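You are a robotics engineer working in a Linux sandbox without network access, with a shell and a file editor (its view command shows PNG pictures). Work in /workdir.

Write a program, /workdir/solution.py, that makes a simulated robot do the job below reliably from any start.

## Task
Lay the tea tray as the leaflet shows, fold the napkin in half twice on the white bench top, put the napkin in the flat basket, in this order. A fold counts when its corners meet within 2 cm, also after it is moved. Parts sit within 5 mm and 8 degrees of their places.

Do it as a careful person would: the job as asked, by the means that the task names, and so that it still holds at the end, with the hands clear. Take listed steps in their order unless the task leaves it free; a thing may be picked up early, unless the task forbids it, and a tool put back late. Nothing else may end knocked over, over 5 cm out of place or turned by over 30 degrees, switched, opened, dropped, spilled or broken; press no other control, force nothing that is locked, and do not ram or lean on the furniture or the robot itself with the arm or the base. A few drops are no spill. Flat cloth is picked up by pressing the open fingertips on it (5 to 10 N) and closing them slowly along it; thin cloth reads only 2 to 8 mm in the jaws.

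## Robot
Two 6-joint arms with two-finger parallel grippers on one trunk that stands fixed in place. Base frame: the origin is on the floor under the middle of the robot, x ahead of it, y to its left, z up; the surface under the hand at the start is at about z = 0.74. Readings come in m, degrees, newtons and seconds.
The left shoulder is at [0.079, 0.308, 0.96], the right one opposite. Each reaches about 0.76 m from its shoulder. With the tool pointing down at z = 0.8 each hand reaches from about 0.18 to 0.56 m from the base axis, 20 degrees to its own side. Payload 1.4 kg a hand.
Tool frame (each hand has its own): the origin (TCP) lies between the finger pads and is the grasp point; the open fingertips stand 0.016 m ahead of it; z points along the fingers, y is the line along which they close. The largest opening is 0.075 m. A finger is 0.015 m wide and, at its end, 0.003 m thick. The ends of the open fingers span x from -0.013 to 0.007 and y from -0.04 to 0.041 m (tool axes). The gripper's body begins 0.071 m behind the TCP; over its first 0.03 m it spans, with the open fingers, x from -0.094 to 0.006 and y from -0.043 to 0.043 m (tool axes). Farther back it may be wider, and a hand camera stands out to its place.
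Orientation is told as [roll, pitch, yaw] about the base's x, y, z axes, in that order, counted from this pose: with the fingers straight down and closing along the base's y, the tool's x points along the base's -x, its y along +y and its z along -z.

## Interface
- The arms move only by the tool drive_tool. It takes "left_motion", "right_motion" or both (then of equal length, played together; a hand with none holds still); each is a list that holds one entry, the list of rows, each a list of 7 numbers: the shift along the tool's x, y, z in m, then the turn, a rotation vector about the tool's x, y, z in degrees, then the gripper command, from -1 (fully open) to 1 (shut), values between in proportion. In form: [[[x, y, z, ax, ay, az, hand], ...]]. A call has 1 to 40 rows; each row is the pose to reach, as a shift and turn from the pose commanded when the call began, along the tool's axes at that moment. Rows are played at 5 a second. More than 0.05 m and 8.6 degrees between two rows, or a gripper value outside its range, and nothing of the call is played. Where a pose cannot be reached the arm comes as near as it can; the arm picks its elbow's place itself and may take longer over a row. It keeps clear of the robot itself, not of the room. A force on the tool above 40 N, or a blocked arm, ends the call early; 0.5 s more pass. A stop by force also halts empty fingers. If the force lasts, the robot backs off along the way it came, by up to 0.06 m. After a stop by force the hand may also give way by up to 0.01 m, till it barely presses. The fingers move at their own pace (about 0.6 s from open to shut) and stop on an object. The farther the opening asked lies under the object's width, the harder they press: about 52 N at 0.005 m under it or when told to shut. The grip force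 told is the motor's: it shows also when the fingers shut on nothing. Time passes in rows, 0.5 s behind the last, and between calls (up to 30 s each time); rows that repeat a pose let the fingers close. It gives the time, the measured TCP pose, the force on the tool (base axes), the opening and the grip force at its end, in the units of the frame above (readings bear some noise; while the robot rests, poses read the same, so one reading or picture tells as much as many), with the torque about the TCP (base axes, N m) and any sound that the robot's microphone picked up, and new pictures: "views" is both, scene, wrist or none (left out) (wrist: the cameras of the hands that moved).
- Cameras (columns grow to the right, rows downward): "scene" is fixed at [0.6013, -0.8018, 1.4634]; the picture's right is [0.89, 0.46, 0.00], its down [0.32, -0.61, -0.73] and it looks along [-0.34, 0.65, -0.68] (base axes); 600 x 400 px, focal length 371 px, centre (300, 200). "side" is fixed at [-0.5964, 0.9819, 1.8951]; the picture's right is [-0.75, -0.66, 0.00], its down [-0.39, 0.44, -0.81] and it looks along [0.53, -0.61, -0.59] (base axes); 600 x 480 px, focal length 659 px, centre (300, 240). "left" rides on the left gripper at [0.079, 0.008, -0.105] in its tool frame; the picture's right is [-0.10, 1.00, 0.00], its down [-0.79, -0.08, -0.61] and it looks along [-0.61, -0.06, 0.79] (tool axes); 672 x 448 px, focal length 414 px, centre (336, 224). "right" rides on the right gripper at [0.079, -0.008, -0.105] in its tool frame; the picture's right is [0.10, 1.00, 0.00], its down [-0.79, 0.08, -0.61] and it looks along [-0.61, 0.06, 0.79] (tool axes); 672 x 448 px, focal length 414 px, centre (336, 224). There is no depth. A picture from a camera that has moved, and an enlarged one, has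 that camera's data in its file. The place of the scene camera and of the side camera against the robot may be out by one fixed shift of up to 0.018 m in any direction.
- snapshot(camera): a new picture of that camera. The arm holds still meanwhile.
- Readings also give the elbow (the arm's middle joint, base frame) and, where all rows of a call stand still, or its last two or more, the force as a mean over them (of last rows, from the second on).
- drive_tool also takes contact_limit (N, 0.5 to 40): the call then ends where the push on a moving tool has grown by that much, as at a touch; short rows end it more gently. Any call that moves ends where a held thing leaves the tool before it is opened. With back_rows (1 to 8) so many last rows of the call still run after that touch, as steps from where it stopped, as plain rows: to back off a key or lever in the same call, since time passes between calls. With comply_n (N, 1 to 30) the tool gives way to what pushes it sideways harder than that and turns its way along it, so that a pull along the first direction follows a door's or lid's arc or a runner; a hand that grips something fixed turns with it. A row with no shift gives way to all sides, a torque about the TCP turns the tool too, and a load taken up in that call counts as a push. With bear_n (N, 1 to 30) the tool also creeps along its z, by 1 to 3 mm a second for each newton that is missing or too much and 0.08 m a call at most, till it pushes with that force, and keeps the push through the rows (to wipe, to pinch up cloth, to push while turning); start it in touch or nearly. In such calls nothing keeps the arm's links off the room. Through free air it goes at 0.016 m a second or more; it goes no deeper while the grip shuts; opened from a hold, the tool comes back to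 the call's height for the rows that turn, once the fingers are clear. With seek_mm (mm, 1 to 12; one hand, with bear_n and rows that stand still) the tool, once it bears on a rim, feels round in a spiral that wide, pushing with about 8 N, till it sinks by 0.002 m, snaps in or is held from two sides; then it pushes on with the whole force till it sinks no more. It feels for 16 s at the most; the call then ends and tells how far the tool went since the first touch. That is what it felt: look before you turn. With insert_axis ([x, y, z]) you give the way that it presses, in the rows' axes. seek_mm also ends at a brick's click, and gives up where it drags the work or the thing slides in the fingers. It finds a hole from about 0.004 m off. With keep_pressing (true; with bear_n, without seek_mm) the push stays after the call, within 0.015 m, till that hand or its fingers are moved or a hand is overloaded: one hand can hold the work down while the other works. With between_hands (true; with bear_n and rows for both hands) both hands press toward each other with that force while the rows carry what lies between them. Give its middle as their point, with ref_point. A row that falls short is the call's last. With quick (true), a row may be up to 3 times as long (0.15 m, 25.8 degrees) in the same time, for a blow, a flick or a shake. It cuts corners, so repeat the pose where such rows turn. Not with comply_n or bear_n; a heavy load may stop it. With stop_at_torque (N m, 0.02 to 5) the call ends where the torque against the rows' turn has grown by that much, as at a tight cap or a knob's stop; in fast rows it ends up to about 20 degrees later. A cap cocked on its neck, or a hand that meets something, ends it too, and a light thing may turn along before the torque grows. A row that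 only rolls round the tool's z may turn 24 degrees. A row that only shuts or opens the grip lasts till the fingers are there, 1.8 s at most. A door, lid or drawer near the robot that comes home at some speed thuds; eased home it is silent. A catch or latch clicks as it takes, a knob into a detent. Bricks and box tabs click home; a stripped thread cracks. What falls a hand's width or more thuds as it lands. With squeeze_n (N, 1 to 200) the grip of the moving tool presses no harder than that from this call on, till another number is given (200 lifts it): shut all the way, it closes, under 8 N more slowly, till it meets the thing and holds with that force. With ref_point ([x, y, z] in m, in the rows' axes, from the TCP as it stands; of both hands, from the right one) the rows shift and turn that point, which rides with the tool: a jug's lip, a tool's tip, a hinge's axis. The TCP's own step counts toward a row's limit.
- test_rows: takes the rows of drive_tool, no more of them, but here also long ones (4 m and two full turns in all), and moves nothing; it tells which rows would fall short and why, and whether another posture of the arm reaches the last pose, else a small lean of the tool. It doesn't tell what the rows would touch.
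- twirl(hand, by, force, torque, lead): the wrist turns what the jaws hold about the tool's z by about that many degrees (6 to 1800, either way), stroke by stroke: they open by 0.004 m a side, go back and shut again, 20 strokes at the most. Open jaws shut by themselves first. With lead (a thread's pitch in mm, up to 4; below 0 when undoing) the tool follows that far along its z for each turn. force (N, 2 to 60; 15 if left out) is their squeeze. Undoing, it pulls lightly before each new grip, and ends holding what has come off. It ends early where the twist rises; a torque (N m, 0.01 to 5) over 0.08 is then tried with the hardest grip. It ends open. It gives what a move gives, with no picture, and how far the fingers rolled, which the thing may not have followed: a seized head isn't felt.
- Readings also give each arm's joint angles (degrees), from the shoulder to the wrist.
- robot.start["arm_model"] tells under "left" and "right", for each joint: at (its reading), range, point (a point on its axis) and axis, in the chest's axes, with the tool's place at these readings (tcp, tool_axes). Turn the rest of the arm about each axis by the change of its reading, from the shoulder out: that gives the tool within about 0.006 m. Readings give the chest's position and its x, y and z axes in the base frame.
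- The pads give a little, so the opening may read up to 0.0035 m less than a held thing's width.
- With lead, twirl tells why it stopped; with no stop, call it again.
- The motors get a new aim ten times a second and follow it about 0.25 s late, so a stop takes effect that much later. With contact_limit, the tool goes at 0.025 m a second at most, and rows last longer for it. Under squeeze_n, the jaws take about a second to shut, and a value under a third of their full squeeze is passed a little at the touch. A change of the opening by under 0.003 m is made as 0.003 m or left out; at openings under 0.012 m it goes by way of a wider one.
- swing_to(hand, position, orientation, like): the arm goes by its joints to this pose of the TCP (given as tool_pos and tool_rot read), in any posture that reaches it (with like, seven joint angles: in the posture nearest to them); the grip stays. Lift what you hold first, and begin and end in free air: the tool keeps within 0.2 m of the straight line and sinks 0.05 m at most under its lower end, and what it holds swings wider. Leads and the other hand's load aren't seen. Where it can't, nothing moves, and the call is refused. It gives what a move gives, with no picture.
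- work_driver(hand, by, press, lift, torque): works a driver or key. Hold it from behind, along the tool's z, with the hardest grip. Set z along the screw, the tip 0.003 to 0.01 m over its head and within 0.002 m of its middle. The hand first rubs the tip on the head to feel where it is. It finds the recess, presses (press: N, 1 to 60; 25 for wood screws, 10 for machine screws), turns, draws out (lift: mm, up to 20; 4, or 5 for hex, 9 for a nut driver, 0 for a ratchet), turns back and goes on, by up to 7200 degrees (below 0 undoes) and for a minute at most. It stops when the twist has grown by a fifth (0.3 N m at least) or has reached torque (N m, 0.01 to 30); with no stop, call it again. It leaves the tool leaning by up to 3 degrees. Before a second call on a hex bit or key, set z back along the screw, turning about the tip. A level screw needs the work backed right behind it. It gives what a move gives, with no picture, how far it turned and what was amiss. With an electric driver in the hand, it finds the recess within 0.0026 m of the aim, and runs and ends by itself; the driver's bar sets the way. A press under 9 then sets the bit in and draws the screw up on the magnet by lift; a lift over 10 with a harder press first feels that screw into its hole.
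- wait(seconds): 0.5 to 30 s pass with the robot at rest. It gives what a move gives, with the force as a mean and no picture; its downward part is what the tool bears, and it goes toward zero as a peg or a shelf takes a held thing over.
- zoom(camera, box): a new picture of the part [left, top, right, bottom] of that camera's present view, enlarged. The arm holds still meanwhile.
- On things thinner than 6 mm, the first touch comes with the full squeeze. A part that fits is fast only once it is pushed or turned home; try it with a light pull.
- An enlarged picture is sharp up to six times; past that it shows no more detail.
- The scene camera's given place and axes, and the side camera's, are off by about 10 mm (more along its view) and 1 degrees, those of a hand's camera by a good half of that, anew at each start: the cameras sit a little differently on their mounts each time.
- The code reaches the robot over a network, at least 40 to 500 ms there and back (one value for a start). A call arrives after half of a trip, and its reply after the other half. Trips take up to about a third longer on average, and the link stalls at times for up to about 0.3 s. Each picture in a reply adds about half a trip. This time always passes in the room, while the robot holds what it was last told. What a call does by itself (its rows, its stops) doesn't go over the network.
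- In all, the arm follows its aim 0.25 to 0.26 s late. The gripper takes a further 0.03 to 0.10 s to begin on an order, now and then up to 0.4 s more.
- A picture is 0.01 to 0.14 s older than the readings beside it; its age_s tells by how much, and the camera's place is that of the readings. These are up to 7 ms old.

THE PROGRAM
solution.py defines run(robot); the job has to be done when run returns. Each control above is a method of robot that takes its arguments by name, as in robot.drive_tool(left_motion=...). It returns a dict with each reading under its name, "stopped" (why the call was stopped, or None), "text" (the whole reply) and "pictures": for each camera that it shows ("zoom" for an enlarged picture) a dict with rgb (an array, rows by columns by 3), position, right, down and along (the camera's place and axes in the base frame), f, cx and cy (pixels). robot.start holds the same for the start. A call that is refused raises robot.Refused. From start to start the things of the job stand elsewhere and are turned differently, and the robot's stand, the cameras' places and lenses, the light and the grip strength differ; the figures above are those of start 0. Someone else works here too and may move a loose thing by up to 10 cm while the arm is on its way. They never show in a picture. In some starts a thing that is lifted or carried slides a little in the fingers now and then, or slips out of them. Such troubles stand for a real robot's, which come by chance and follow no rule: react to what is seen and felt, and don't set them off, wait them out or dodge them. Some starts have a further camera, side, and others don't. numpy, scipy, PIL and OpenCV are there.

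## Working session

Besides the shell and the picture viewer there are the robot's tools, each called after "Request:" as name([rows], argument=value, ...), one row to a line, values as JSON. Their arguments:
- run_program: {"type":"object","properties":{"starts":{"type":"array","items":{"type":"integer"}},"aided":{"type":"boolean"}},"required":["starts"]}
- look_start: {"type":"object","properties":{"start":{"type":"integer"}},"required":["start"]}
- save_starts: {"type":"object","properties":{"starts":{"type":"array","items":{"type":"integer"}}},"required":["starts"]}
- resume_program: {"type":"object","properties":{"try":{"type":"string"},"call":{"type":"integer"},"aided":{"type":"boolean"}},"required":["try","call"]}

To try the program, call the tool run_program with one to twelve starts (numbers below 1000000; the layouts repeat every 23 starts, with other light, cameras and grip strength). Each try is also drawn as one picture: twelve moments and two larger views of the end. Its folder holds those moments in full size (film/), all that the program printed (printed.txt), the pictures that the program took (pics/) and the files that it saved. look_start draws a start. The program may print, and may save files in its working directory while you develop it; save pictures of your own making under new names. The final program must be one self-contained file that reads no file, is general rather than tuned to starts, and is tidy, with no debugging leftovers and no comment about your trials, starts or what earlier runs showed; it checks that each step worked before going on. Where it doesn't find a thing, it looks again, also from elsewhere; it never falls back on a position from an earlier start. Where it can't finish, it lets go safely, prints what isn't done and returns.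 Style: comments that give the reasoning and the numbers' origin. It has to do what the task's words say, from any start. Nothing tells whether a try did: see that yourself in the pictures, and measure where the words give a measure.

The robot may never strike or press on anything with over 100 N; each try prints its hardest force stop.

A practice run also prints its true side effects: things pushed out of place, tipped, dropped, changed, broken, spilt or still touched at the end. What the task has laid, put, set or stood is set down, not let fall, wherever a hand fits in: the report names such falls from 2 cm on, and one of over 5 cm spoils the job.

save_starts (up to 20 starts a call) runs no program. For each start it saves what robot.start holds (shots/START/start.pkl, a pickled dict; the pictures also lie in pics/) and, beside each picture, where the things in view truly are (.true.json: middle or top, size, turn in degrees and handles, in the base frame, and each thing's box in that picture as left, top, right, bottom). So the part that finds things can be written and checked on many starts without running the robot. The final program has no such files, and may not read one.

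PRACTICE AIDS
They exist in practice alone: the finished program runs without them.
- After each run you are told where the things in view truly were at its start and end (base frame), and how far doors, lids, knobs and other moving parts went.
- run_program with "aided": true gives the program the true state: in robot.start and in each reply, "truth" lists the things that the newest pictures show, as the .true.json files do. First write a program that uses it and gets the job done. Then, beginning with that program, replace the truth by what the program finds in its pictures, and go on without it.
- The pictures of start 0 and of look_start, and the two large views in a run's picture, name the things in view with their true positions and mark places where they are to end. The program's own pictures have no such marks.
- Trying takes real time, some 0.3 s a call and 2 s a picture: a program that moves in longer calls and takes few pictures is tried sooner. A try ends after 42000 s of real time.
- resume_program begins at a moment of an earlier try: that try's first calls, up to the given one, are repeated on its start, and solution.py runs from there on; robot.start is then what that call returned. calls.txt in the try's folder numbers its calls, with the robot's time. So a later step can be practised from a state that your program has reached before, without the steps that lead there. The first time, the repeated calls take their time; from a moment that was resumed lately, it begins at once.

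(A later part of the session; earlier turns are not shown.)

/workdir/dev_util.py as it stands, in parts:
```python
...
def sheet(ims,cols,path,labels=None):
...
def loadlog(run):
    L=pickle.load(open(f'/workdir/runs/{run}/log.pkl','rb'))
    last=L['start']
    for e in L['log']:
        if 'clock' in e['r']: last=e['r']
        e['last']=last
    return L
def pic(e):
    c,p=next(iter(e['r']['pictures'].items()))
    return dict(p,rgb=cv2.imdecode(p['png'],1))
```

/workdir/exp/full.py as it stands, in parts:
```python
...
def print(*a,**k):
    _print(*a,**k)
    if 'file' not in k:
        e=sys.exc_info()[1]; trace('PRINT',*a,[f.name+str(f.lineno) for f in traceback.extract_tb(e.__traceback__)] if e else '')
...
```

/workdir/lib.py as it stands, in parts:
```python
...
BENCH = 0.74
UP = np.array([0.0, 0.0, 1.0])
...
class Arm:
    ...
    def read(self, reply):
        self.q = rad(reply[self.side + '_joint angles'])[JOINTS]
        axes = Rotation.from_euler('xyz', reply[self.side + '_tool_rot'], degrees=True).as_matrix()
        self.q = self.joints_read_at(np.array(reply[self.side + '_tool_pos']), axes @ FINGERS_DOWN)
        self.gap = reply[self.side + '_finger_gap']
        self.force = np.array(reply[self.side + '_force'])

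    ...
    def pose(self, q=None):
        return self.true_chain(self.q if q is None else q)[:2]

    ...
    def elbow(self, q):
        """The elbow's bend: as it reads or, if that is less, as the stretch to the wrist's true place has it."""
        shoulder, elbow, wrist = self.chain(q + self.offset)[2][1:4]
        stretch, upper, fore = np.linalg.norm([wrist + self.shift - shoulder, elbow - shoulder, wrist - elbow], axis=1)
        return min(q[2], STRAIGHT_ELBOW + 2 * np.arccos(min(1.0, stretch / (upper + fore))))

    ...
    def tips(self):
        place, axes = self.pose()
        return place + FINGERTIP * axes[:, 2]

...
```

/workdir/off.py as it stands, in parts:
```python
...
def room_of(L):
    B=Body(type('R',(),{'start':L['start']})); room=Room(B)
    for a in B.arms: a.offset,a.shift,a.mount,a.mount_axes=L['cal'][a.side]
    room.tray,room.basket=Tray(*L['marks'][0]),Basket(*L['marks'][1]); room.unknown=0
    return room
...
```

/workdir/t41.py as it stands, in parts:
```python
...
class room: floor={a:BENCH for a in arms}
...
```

View /workdir/runs/050_start210/film.png

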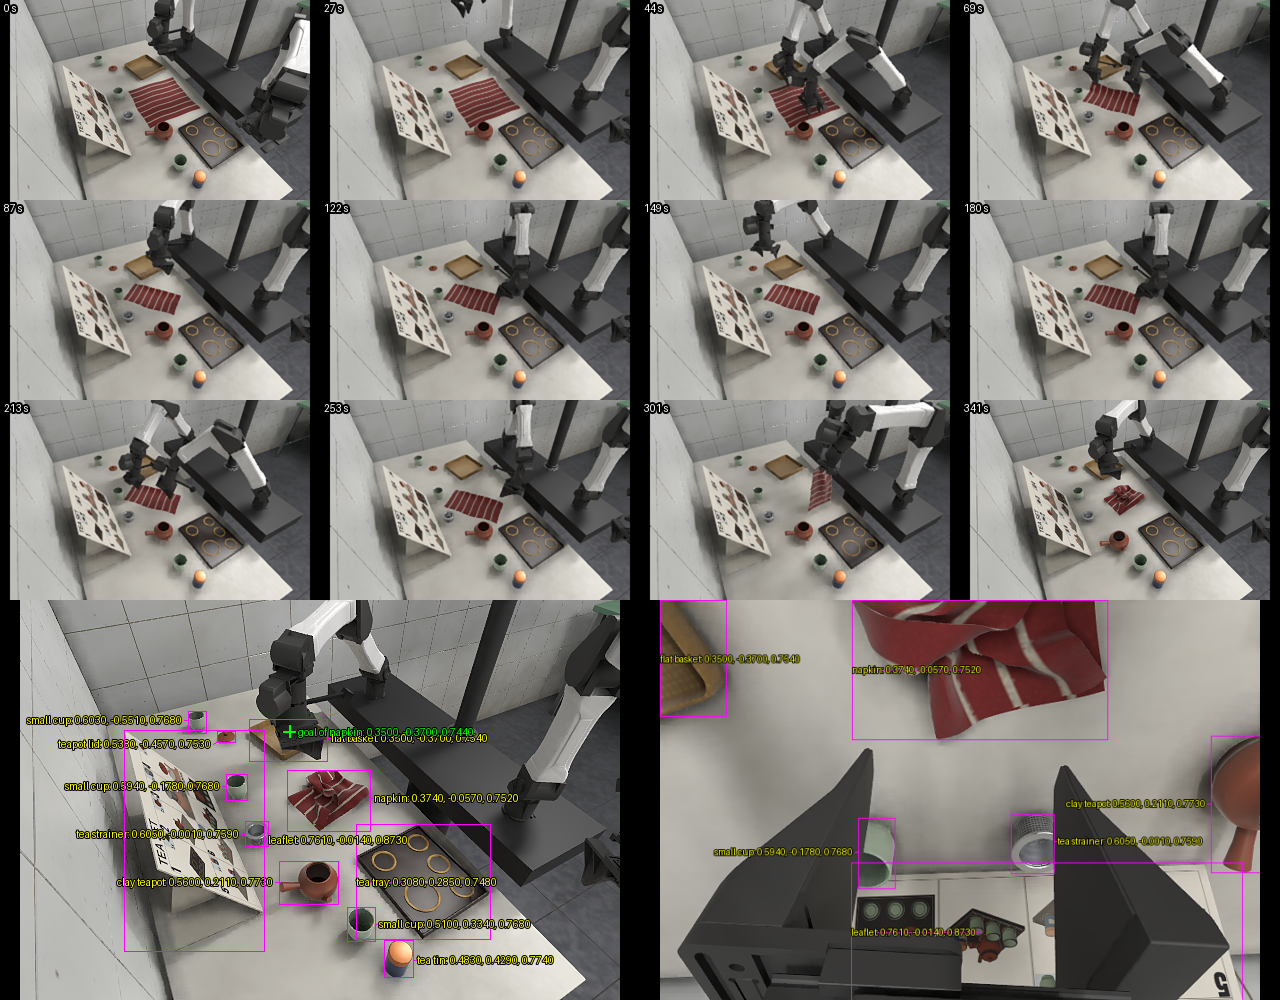

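```bash
cd /workdir; cat > t147.py <<'EOF'
from off import *
import sys
# t147.py RUN_start calls... : raw pictures
L=loadlog(sys.argv[1]); ims=[];lab=[]
for e in L['log']:
    if str(e['n']) in sys.argv[3:] and e['r'].get('pictures'):
        im=pic(e)['rgb'][::-1,::-1]; ims.append((255*(np.clip(im/np.percentile(im,97),0,1))**.7).astype(np.uint8)); lab.append(e['n'])
sheet(ims,int(sys.argv[2]),'v/a.png',lab)
EOF
cat > t148.py <<'EOF'
from off import *
import sys
# t148.py RUN_start a b : calls
L=loadlog(sys.argv[1]); room=room_of(L); side=sys.argv[4] if len(sys.argv)>4 else 'right'; arm=getattr(room.body,side)
for e in L['log']:
    if 'state' in e: arm.shift=e['state']['shift'][side=='right']
    if int(sys.argv[2])<=e['n']<=int(sys.argv[3]):
        r=e['r']
        if 'clock' not in r: print(e['n'],e['call']); continue
        arm.read(r); p,A=arm.pose(); t=arm.tips(); low=min((t+s*arm.gap/2*A[:,1])[2] for s in(1,-1))
        print(e['n'],e['call'][:5],r['clock'],'tips',((t-BENCH*UP)*1e3).round(),'low %.1f'%((low-BENCH)*1e3),'gap %.1f'%(arm.gap*1e3),'F',r[side+'_force'],'elbow %.0f'%np.degrees(arm.elbow(arm.q)),np.degrees(arm.q).round().astype(int),r['stopped'] or '',[l for l in r['text'].split('\n') if 'reach' in l or 'sound' in l])
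print([t['corners'] for e in L['log'] if e['n']==int(sys.argv[2]) for t in e['last']['truth'] if t['name']=='napkin'])
EOF
python3 t148.py 050_start210 41 51;python3 t148.py 050_start210 64 76; python3 t148.py 050_start210 108 124;  python3 t148.py 050_start211 93 102
```

```text
41 snapshot
42 drive 114.7 tips [271. -25.  47.] low 40.5 gap 40.0 F [-1.4, -5.0, 1.7] elbow 113 [ 65  32 113  32 111 -41]  []
43 snapshot
44 drive 116.7 tips [271. -26.  17.] low 10.2 gap 40.0 F [-0.1, -1.0, 1.4] elbow 114 [ 65  36 114  27 111 -41]  []
45 drive 117.6 tips [270. -25.  15.] low 8.6 gap 40.0 F [1.5, 1.8, 1.1] elbow 114 [ 65  36 114  26 111 -41]  []
46 drive 119.4 tips [271. -25.  10.] low 3.5 gap 40.0 F [-2.1, -0.4, 10.1] elbow 115 [ 65  37 115  25 112 -41]  []
47 drive 122.1 tips [290. -20.  12.] low 4.6 gap 40.0 F [-1.1, 0.0, 1.9] elbow 111 [ 63  39 111  25 112 -43]  []
48 drive 124.3 tips [290. -20.   6.] low 4.3 gap 11.8 F [-1.4, -0.9, 4.1] elbow 111 [ 63  40 111  24 112 -43]  []
49 drive 130.0 tips [291. -20.   5.] low 5.3 gap 0.0 F [-0.3, -1.0, 2.6] elbow 111 [ 63  40 111  24 112 -43]  []
50 drive 131.3 tips [291. -20.   5.] low 5.3 gap 0.0 F [-0.4, 0.2, 1.3] elbow 111 [ 63  40 111  24 112 -43]  []
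51 swing 132.3 tips [290. -20.   5.] low 5.5 gap 0.0 F [0.5, -0.4, 0.6] elbow 111 [ 63  40 111  24 112 -43]  []
[[[0.385, 0.083, 0.741], [0.278, -0.02, 0.751], [0.464, -0.251, 0.741], [0.58, -0.154, 0.742]]]
64 snapshot
65 drive 164.0 tips [270. -32.  16.] low 8.9 gap 40.0 F [0.7, 0.5, 2.7] elbow 117 [ 65  34 117  25 111 -43]  []
66 drive 164.9 tips [270. -31.  14.] low 7.6 gap 40.0 F [-0.4, -2.3, 1.4] elbow 117 [ 65  35 117  25 111 -43]  []
67 drive 165.8 tips [271. -31.  16.] low 8.8 gap 40.0 F [0.8, -0.2, -0.9] elbow 117 [ 65  35 117  25 112 -43]  []
68 drive 167.6 tips [271. -31.   7.] low 0.1 gap 40.0 F [-0.8, -0.8, 5.3] elbow 117 [ 65  36 117  23 112 -43]  []
69 drive 168.9 tips [272. -30.   9.] low 2.3 gap 40.0 F [0.5, 1.1, -0.4] elbow 117 [ 65  36 117  23 112 -43]  []
70 drive 169.8 tips [270. -33.  10.] low 3.7 gap 40.0 F [0.7, 3.7, -2.7] elbow 117 [ 65  36 117  24 111 -43]  []
71 drive 170.7 tips [271. -31.  11.] low 4.1 gap 40.0 F [-0.2, 0.3, -0.5] elbow 117 [ 65  35 117  24 111 -43]  []
72 drive 171.6 tips [271. -31.  11.] low 3.7 gap 40.0 F [0.6, 1.2, -1.0] elbow 117 [ 65  35 117  24 111 -43]  []
73 drive 173.4 tips [292. -22.   4.] low 2.0 gap 12.0 F [-2.3, -2.8, 2.0] elbow 113 [ 62  39 113  23 111 -45]  []
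74 drive 174.7 tips [292. -21.   2.] low 2.1 gap 0.0 F [-0.7, -2.7, 1.3] elbow 113 [ 63  39 113  22 111 -45]  []
75 drive 176.0 tips [292. -21.   2.] low 2.2 gap 0.0 F [-1.6, -2.6, 1.4] elbow 113 [ 62  39 113  22 111 -45]  []
76 swing 176.9 tips [292. -21.   2.] low 2.3 gap 0.0 F [0.6, -1.9, 0.5] elbow 113 [ 63  39 113  22 111 -45]  []
[[[0.386, 0.083, 0.741], [0.279, -0.023, 0.741], [0.464, -0.251, 0.741], [0.58, -0.153, 0.742]]]
108 snapshot
109 drive 255.4 tips [293.  22.  19.] low 11.8 gap 39.8 F [0.2, -0.3, 3.6] elbow 112 [ 65  37 112  20 107 -64]  []
110 drive 256.3 tips [290.  20.  14.] low 7.2 gap 39.8 F [-2.0, -3.8, 2.6] elbow 114 [ 65  37 114  18 108 -64]  []
111 drive 257.3 tips [290.  20.  14.] low 7.2 gap 39.8 F [-0.3, -3.1, -0.1] elbow 114 [ 65  37 114  18 107 -64]  []
112 drive 258.3 tips [291.  20.  14.] low 7.5 gap 39.8 F [0.2, -0.9, -1.5] elbow 113 [ 65  37 113  18 107 -64]  []
113 drive 260.0 tips [292.  23.   8.] low 1.0 gap 39.7 F [-2.0, -1.6, 6.7] elbow 114 [ 65  38 114  16 107 -64]  []
114 drive 262.7 tips [308.  38.  12.] low 4.6 gap 39.8 F [0.1, 1.1, 1.6] elbow 107 [ 64  41 107  20 107 -65]  []
115 drive 263.7 tips [306.  34.   8.] low 1.5 gap 39.8 F [-2.7, -2.1, 3.8] elbow 108 [ 64  41 108  19 107 -65]  []
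116 drive 266.2 tips [308.  34.   5.] low 2.4 gap 13.4 F [-0.6, 0.3, -0.1] elbow 109 [ 64  41 109  17 108 -66] stopped in row 5 (right hand): the held thing left the tool; the commanded pose is now the measured one []
117 drive 267.1 tips [308.  34.   6.] low 3.3 gap 13.2 F [-2.4, -3.0, 2.2] elbow 109 [ 64  41 109  18 107 -66]  []
118 drive 268.2 tips [308.  34.   6.] low 4.8 gap 9.4 F [-0.8, -3.1, 2.9] elbow 109 [ 64  41 109  18 108 -66]  []
119 drive 269.1 tips [308.  34.   7.] low 4.9 gap 9.4 F [-0.9, -3.2, 2.0] elbow 109 [ 64  41 109  18 108 -66]  []
120 drive 270.1 tips [308.  34.   7.] low 4.9 gap 9.4 F [-1.3, -2.4, 2.0] elbow 109 [ 64  41 109  18 108 -66]  []
121 drive 271.0 tips [308.  34.   7.] low 4.9 gap 9.4 F [-0.2, -2.2, 1.5] elbow 109 [ 64  41 109  18 108 -66]  []
122 drive 272.3 tips [309.  35.   7.] low 6.2 gap 2.0 F [0.4, -0.1, 2.0] elbow 109 [ 64  41 109  18 108 -66]  []
123 drive 276.0 tips [369.  19.  96.] low 96.2 gap 2.0 F [-4.1, -1.9, -0.2] elbow 111 [ 35  26 111  13  57 -40]  []
124 drive 277.0 tips [367.  20.  97.] low 97.2 gap 2.0 F [-3.3, -2.3, 0.6] elbow 111 [ 35  26 111  13  56 -40]  []
[[[0.401, 0.137, 0.741], [0.294, 0.03, 0.742], [0.482, -0.196, 0.741], [0.596, -0.097, 0.742]]]
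93 drive 225.1 tips [318.  -3.  46.] low 39.5 gap 40.0 F [1.7, 3.7, -1.2] elbow 117 [ 64  27 119  13 108 -69]  []
94 snapshot
95 drive 226.9 tips [317.  -3.  16.] low 8.7 gap 40.0 F [-1.2, -2.0, 2.6] elbow 119 [ 65  32 121   6 108 -69]  []
96 drive 228.5 tips [318.  -4.  11.] low 3.7 gap 40.0 F [-3.2, -1.8, 9.1] elbow 119 [ 65  33 121   5 108 -69]  []
97 drive 229.7 tips [317.  -3.  12.] low 5.4 gap 40.0 F [-0.4, -1.2, 1.6] elbow 119 [ 65  33 121   6 108 -69]  []
98 drive 230.6 tips [316.  -3.  12.] low 5.3 gap 40.0 F [-0.1, 0.4, -4.6] elbow 118 [ 65  33 121   7 107 -69]  []
99 drive 231.4 tips [317.  -2.  14.] low 7.0 gap 40.0 F [-0.2, 0.3, 1.0] elbow 118 [ 65  33 120   7 107 -69]  []
100 drive 233.0 tips [333.  13.   8.] low 5.9 gap 11.8 F [-3.2, -5.0, 2.9] elbow 113 [ 63  36 115   7 107 -70]  []
101 drive 238.6 tips [333.  15.   8.] low 8.1 gap 0.0 F [-2.5, -2.6, 2.1] elbow 112 [ 63  36 115   7 107 -70]  []
102 drive 239.8 tips [333.  15.   8.] low 8.1 gap 0.0 F [-1.5, -2.6, 0.4] elbow 112 [ 63  36 115   7 107 -70]  []
[[[0.405, 0.114, 0.741], [0.33, -0.013, 0.757], [0.524, -0.203, 0.747], [0.623, -0.094, 0.741]]]
```

```bash
cd /workdir && ls && wc -l src/*.py && cat mk.sh && cat exp/zj.py
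```

```text
build.sh
cal1.py
cal2.py
cal3.py
cal4.py
caldata.pkl
caldata2.pkl
chk.py
crop.py
dev_util.py
dr.sh
dry.py
e1.py
e2.py
e3.py
exp
fake.py
fing.pkl
fing.py
fr.py
lay.py
leaf.pkl
lib.py
mk.sh
off.py
old
pics
rp.py
runs
seq.py
sh.py
shapes.pkl
shots
show.py
shp.py
shpfit.py
shut.py
solution.py
src
start0
stops.py
sub.py
sv.py
t1.py
t10.py
t100.py
t101.py
t102.py
t103.py
t104.py
t105.py
t106.py
t107.py
t108.py
t109.py
t11.py
t110.py
t111.py
t112.py
t113.py
t114.py
t115.py
t116.py
t117.py
t118.py
t119.py
t12.py
t120.py
t121.py
t122.py
t123.py
t124.py
t125.py
t126.py
t127.py
t128.py
t129.py
t13.py
t130.py
t131.py
t132.py
t133.py
t134.py
t135.py
t136.py
t137.py
t14.py
t140.py
t141.py
t142.py
t143.py
t144.py
t145.py
t146.py
t147.py
t148.py
t15.py
t16.py
t17.py
t18.py
t19.py
t2.py
t20.py
t21.py
t22.py
t23.py
t24.py
t25.py
t26.py
t27.py
t28.py
t29.py
t3.py
t30.py
t31.py
t32.py
t33.py
t34.py
t35.py
t36.py
t4.py
t40.py
t41.py
t42.py
t43.py
t44.py
t45.py
t46.py
t47.py
t48.py
t49.py
t5.py
t50.py
t51.py
t52.py
t53.py
t54.py
t55.py
t56.py
t57.py
t58.py
t59.py
t6.py
t60.py
t61.py
t62.py
t63.py
t64.py
t65.py
t66.py
t67.py
t68.py
t69.py
t7.py
t70.py
t71.py
t72.py
t73.py
t74.py
t75.py
t76.py
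t77.py
t8.py
t80.py
t81.py
t82.py
t83.py
t84.py
t85.py
t86.py
t9.py
t90.py
t91.py
t92.py
t93.py
t94.py
t95.py
t96.py
t97.py
t98.py
t99.py
tr.sh
v
vw.py
    78 src/10_geometry.py
   162 src/20_arm.py
   113 src/25_body.py
   133 src/30_view.py
   244 src/35_calibrate.py
    98 src/40_shapes.py
   227 src/45_parts.py
    40 src/47_leaflet.py
   220 src/50_room.py
   173 src/60_survey.py
   481 src/70_tray.py
   196 src/80_napkin.py
   277 src/82_pinch.py
   460 src/85_folds.py
    53 src/90_run.py
  2955 total
#!/bin/sh
cd /workdir; cat src/*.py exp/devlog.py exp/cals.py exp/nap.py "$@" > solution.py
USE='230 232 235 239 242 245 247 250 210 211 209 212'.split()
_FB=FOLD_BACK
def choose(i):
    global FOLD_BACK,TUCK_HOLD
    by=(7,13)[i%2]; TUCK_HOLD=(3,7)[i//2%2]; trace('VARIANT',i,by,TUCK_HOLD)
    FOLD_BACK=[(l,(r[0]-by*k,*r[1:])) for (l,r),k in zip(_FB,(0.2,.5,.9,1))]
@guarded
def run(robot,room,n):
    choose(USE.index(n) if n in USE else 0); PICS[0]=False; TRUST[0]=1e9
    room.napkin=Sheet(at_height(nap(robot).mean(0),BENCH),0.)
    globals()['was_moved']=lambda room,thing:False
    LOG[0].tag='fold'; fold_napkin(room); LOG[0].tag='away'; put_napkin_away(room); LOG[0].tag='even'
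    try: check_folds(room)
    finally: probe('basket',Sheet(room.basket.place,basket_sheet(room).way-np.pi/2))
```

```bash
cd /workdir && cat src/82_pinch.py
```

```text
# ---------------------------------------------------------------- hands at the cloth

class Pinch(namedtuple('Pinch', 'arm tips way lean tilt spin')):
    """A hand at the cloth, known by the middle of its fingertips.

    From straight down the fingers lean toward the compass direction `way` and tilt to the left of it.
    With a spin of 90 degrees about themselves, either way round, they close along `way`.
    """

    @property
    def axes(self):
        return about_z(self.way) @ turn([0, -self.lean, 0]) @ turn([self.tilt, 0, 0]) @ FINGERS_DOWN @ about_z(self.spin)

    def shifted(self, by):
        return self._replace(tips=self.tips + by)

    def backed(self, by):
        return self.shifted(-by * self.axes[:, 2])

    def opened(self, gap):
        """Where the hand is once it has opened this far with its lower finger staying put."""
        across_jaws = self.axes[:, 1]
        return self.shifted(gap / 2 * np.sign(across_jaws[2]) * across_jaws)

    def toward(self, other, share):
        return Pinch(self.arm, *(a + share * (b - a) for a, b in zip(self[1:], other[1:])))

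    def posture(self, seed=None):
        return self.arm.solve(self.tips - FINGERTIP * self.axes[:, 2], self.axes, seed)

    def reached(self, seed):
        """The posture, with the fingers leaning outward by as much as a bent elbow demands."""
        level = flat(self.arm.bearing(self.tips)[0] - np.pi / 2)
        for lean in rad(np.arange(0, 25, 2)):
            axes = turn(lean * level) @ self.axes
            q = self.arm.solve(self.tips - FINGERTIP * axes[:, 2], axes, seed)
            if q is not None and self.arm.elbow(q) > TIGHT_ELBOW:
                return q
        q = self.posture(seed)
        if q is None:
            raise Trouble(f'the {self.arm.side} arm does not reach that far')
        return q


# A pinch that the cloth calls for; the changes of its way, lean, tilt and spin (degrees) that the cloth
# puts up with; the opening; and a function that gives the other pinches that go with it.
Station = namedtuple('Station', 'pinch leeway gap company', defaults=(((), (), (), ()), 0.0, lambda pinch: []))
Plan = namedtuple('Plan', 'cost stages')
NO_PLAN = Plan(np.inf, None)
TIGHT_ELBOW = rad(31)


def strain(value, easy, limit):
    """A cost that grows from 0, where a value is easy, to 3 at its limit, and has no end beyond that."""
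    share = (value - easy) / (limit - easy)
    return np.inf if share > 1 else 3 * max(0.0, share) ** 2


class Planner:
    """Picks, within the stations' leeway, pinches that the arms reach with ease and that keep them clear."""

    def __init__(self, room):
        self.room = room
        # Near the tea set, each arm is some 5 mm unsure of where the other has put things.
        self.gauges = {arm: room.gauge(arm, alone=True, touching=True, margin=0.006) for arm in room.body.arms}

    def fit(self, station, change):
        """The station's pinch with a change, what it costs the arm, and the balls that fill the arm."""
        pinch = Pinch(*station.pinch[:2], *(np.array(station.pinch[2:]) + rad(change)))
        cost, balls = 0.0, []
        for one in [pinch] + station.company(pinch):
            q = one.posture()
            elbow = 0.0 if q is None else one.arm.elbow(q)
            if elbow < TIGHT_ELBOW:
                return pinch, np.inf, None
            play = np.minimum(q - one.arm.low, one.arm.high - q).min()
            cost = max(cost, strain(elbow, EASY_ELBOW + 0.1, TIGHT_ELBOW) + strain(play, rad(12), rad(1))
                       + strain(self.gauges[one.arm](q, station.gap), 0.02, 0.002))
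            balls.append(arm_balls(one.arm, q, station.gap))
        return pinch, cost, [np.concatenate(column) for column in zip(*balls)]

    def choose(self, stage, changes_before, limit):
        """The cheapest pinches for one stage: (cost, pinches, their changes). Ten degrees of change cost 1."""
        offers = [[((abs(change).sum() + abs(change - before).sum() / 2) / 10, change, cache(partial(self.fit, station, change)))
                   for change in np.array(list(product(*((0, *more) for more in station.leeway))))]
                  for station, before in zip(stage, changes_before)]
        best = limit, None, None
        for offer in sorted(product(*offers), key=lambda offer: sum(cost for cost, _, _ in offer)):
            costs, changes, fits = zip(*offer)
            if sum(costs) >= best[0]:
                break
            pinches, strains, balls = zip(*(fit() for fit in fits))
            cost = sum(costs) + sum(strains)
            if cost < best[0] and len(balls) == 2:
                (one, radii), (other, other_radii) = balls
                cost += strain((cdist(one, other) - radii[:, None] - other_radii).min(), 0.018, 0.004)
            if cost < best[0]:
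                best = cost, list(pinches), changes
        return best

    def arrange(self, stages, limit=np.inf):
        """A plan, cheaper than `limit`, for stages that each hold a station for one hand or for both."""
        total, chosen, changes = 0.0, [], {}
        for stage in stages:
            arms = [station.pinch.arm for station in stage]
            cost, pinches, new = self.choose(stage, [changes.get(arm, 0) for arm in arms], limit - total)
            if not pinches:
                return NO_PLAN
            total, chosen = total + cost, chosen + [pinches]
            changes.update(zip(arms, new))
        return Plan(total, chosen)


def move(room, stages, step=0.012, rows=None, **options):
    """Move the hands together through stages, each a pinch for every hand, by `step` a row or in so many rows a stage."""
    tracks = {pinch.arm: [pinch.arm.goal] for pinch in stages[0]}
    for before, after in zip([[arm.pinch for arm in tracks]] + stages, stages):
        count = rows or 1 + int(max(max(np.linalg.norm(b.tips - a.tips) / step, np.linalg.norm(turn_of(b.axes @ a.axes.T)) / rad(6))
                                    for a, b in zip(before, after)))
        for (a, b), row in product(zip(before, after), range(count)):
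            tracks[a.arm].append(a.toward(b, (row + 1) / count).reached(tracks[a.arm][-1]))
    if not room.body.play({arm: track[1:] for arm, track in tracks.items()}, cloth=True, **options):
        raise Trouble('a hand was stopped at the napkin')
    for pinch in stages[-1]:
        pinch.arm.pinch = pinch


def raised(pinches, by):
    return [pinch.shifted(by * UP) for pinch in pinches]


def hover(room, pinch, gap):
    """Take the open hand to a pinch by a clear way."""
    goal = pinch.posture()
    if goal is None or not room.go(pinch.arm, goal, gap):
        raise Trouble(f'no clear way for the {pinch.arm.side} hand to the napkin')
    pinch.arm.pinch = pinch


def feel_bench(arm, height):
    """The middle of the fingertips is known to be this far above the bench: take the arm's error in height out."""
    arm.shift = arm.shift - (arm.tips()[2] - BENCH - height) * UP


def change_jaws(room, pinches, gap):
    """Go to these pinches while the opening changes in step, by 8 mm a row."""
    count = 2 + int(abs(gap - pinches[0].arm.jaws) / 0.008)
    move(room, [pinches], rows=count, gaps={pinch.arm: np.linspace(pinch.arm.jaws, gap, count + 1)[1:] for pinch in pinches})


def shut(room, pinches, pushes=None):
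    """Shut the jaws slowly, which a low squeeze does, and then hard."""
    for _ in range(4):
        move(room, [pinches], rows=1, gaps={pinch.arm: 0.0 for pinch in pinches}, pushes=pushes, squeeze_n=30)
        trace('slow', *[round(pinch.arm.gap * 1e3, 1) for pinch in pinches])
        if all(pinch.arm.gap < 0.006 for pinch in pinches):
            break
    move(room, [pinches], rows=3, pushes=pushes, squeeze_n=200)


def check_cloth(pinches, least=0.0007):
    """The jaws read 1.1 mm on one ply and 1.6 to 2.2 mm on two."""
    for pinch in pinches:
        if pinch.arm.gap < least:
            raise Trouble(f'the {pinch.arm.side} hand has not got hold of the napkin')


def let_go(room, pinches, gap=0.016):
    """Open just enough, and draw the fingers out along themselves."""
    wide = [pinch.opened(gap) for pinch in pinches]
    change_jaws(room, wide, gap)
    move(room, [[pinch.backed(0.05) for pinch in wide]], 0.008)


def feel_cloth(pinches):
    """The fingertips rest on the cloth, a millimetre above these pinches."""
    for pinch in pinches:
        feel_bench(pinch.arm, pinch.tips[2] - BENCH + 0.001)


def press(room, pinches, force):
    """Press the fingertips on the cloth till the force reads right; gives the pushes for that."""
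    pushes = {pinch.arm: 0.0 for pinch in pinches}
    for _ in range(4):
        more = {arm: np.clip(push + force - arm.force[2], 0, 20) for arm, push in pushes.items()}
        feel_cloth(pinches)
        for pinch in pinches:
            pinch.arm.goal, pinch.arm.pinch = pinch.posture(pinch.arm.goal), pinch
        move(room, [pinches], rows=5, pushes={arm: np.interp(range(1, 6), [0, 3], [pushes[arm], more[arm]]) for arm in more})
        pushes = more
        if all(abs(arm.force[2] - force) < 1.5 for arm in pushes):
            break
    feel_cloth(pinches)
    return pushes


def unpress(room, pinches, pushes):
    move(room, [pinches], rows=3, pushes={arm: np.linspace(push, 0, 4)[1:] for arm, push in pushes.items()})


def lean_on(room, pinches, gap, force):
    """Bring the open hands straight down on the cloth and press; gives the pushes."""
    for pinch in raised(pinches, 0.05):
        hover(room, pinch, gap)
    check_unmoved(room, room.body.right)
    move(room, [raised(pinches, 0.025)])
    room.body.settle([pinch.arm for pinch in pinches], 0.001, 3)
    move(room, [raised(pinches, -0.004)], 0.004)
    return press(room, pinches, force)


def pinch_shut(room, pinches, gap, pushes, least=0.0007):
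    """Shut the jaws, which press on the cloth, and take the pressure off."""
    shut(room, pinches, pushes)
    try:
        check_cloth(pinches, least)
    except Trouble:
        # Opening under pressure smooths a ridge out again.
        move(room, [pinches], rows=6, gaps={arm: np.linspace(0.01, gap, 6) for arm in pushes}, pushes=pushes)
        raise
    finally:
        unpress(room, pinches, pushes)
    feel_cloth(pinches)


def astride(pinch, gap):
    """The open hand that shuts to this pinch with its lower fingertip keeping its height."""
    return pinch.shifted(gap / 2 * abs(pinch.axes[2, 1]) * UP)


def crease_company(gap, pinch):
    beside = astride(pinch, gap).shifted(-0.02 * flat(pinch.way))
    return [astride(pinch, gap), beside, beside.shifted(0.04 * UP)]


def touch_bench(room, pinch, height):
    """Learn the bench's level with the lower fingertip, which lies this far below the middle of the two."""
    move(room, [raised([pinch], 0.008)])
    room.body.settle([pinch.arm], 0.001, 3)
    move(room, [raised([pinch], -0.007)] * 2, 0.004)
    feel_bench(pinch.arm, height)


def take_crease(room, pinch, gap, run_up):
    """Grip a crease without pressing on it, which would shift the layers: the lower finger skims the bench.

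    With `run_up` the hand advances as it shuts, so that the upper finger comes nearly straight down
    and does not drag the top layer of a crease that stands high.
    """
    over, beside, above = crease_company(gap, pinch)
    hover(room, above, gap)
    check_unmoved(room, pinch.arm)
    touch_bench(room, beside, over.tips[2] - pinch.tips[2])
    way_in = [raised([beside], 0.005), raised([beside], 0.002)] if run_up else [*(raised([one], 0.022) for one in (beside, over)), [over]]
    move(room, way_in, 0.008)
    room.body.settle([pinch.arm], 0.001, 3)
    change_jaws(room, [pinch], 0.012)
    shut(room, [pinch])
    check_cloth([pinch])


def deeper(pinch, attempt):
    """Each new attempt at a crease bites 3 mm deeper."""
    return pinch.shifted(0.003 * attempt * flat(pinch.way))


def set_cloth_down(room):
    """After trouble: lower the shut hands together till one is 35 mm over the bench, clear of any rim, and open them."""
    arms = [arm for arm in room.body.arms if arm.jaws == 0 and not arm.load]
    for arm in arms:
        room.body.renew_aim(arm)
    drop = min((arm.tips()[2] - BENCH - 0.035 for arm in arms), default=0.0)
    tracks = {arm: straight(arm, arm.goal, arm.pose(arm.goal)[0] - drop * UP, arm.pose(arm.goal)[1]) for arm in arms}
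    if drop > 0 and all(tracks.values()):
        room.body.play(tracks, cloth=True, contact_limit=20)
    if arms:
        room.body.play({arm: [arm.goal] * 3 for arm in arms}, {arm: 0.03 for arm in arms})
```

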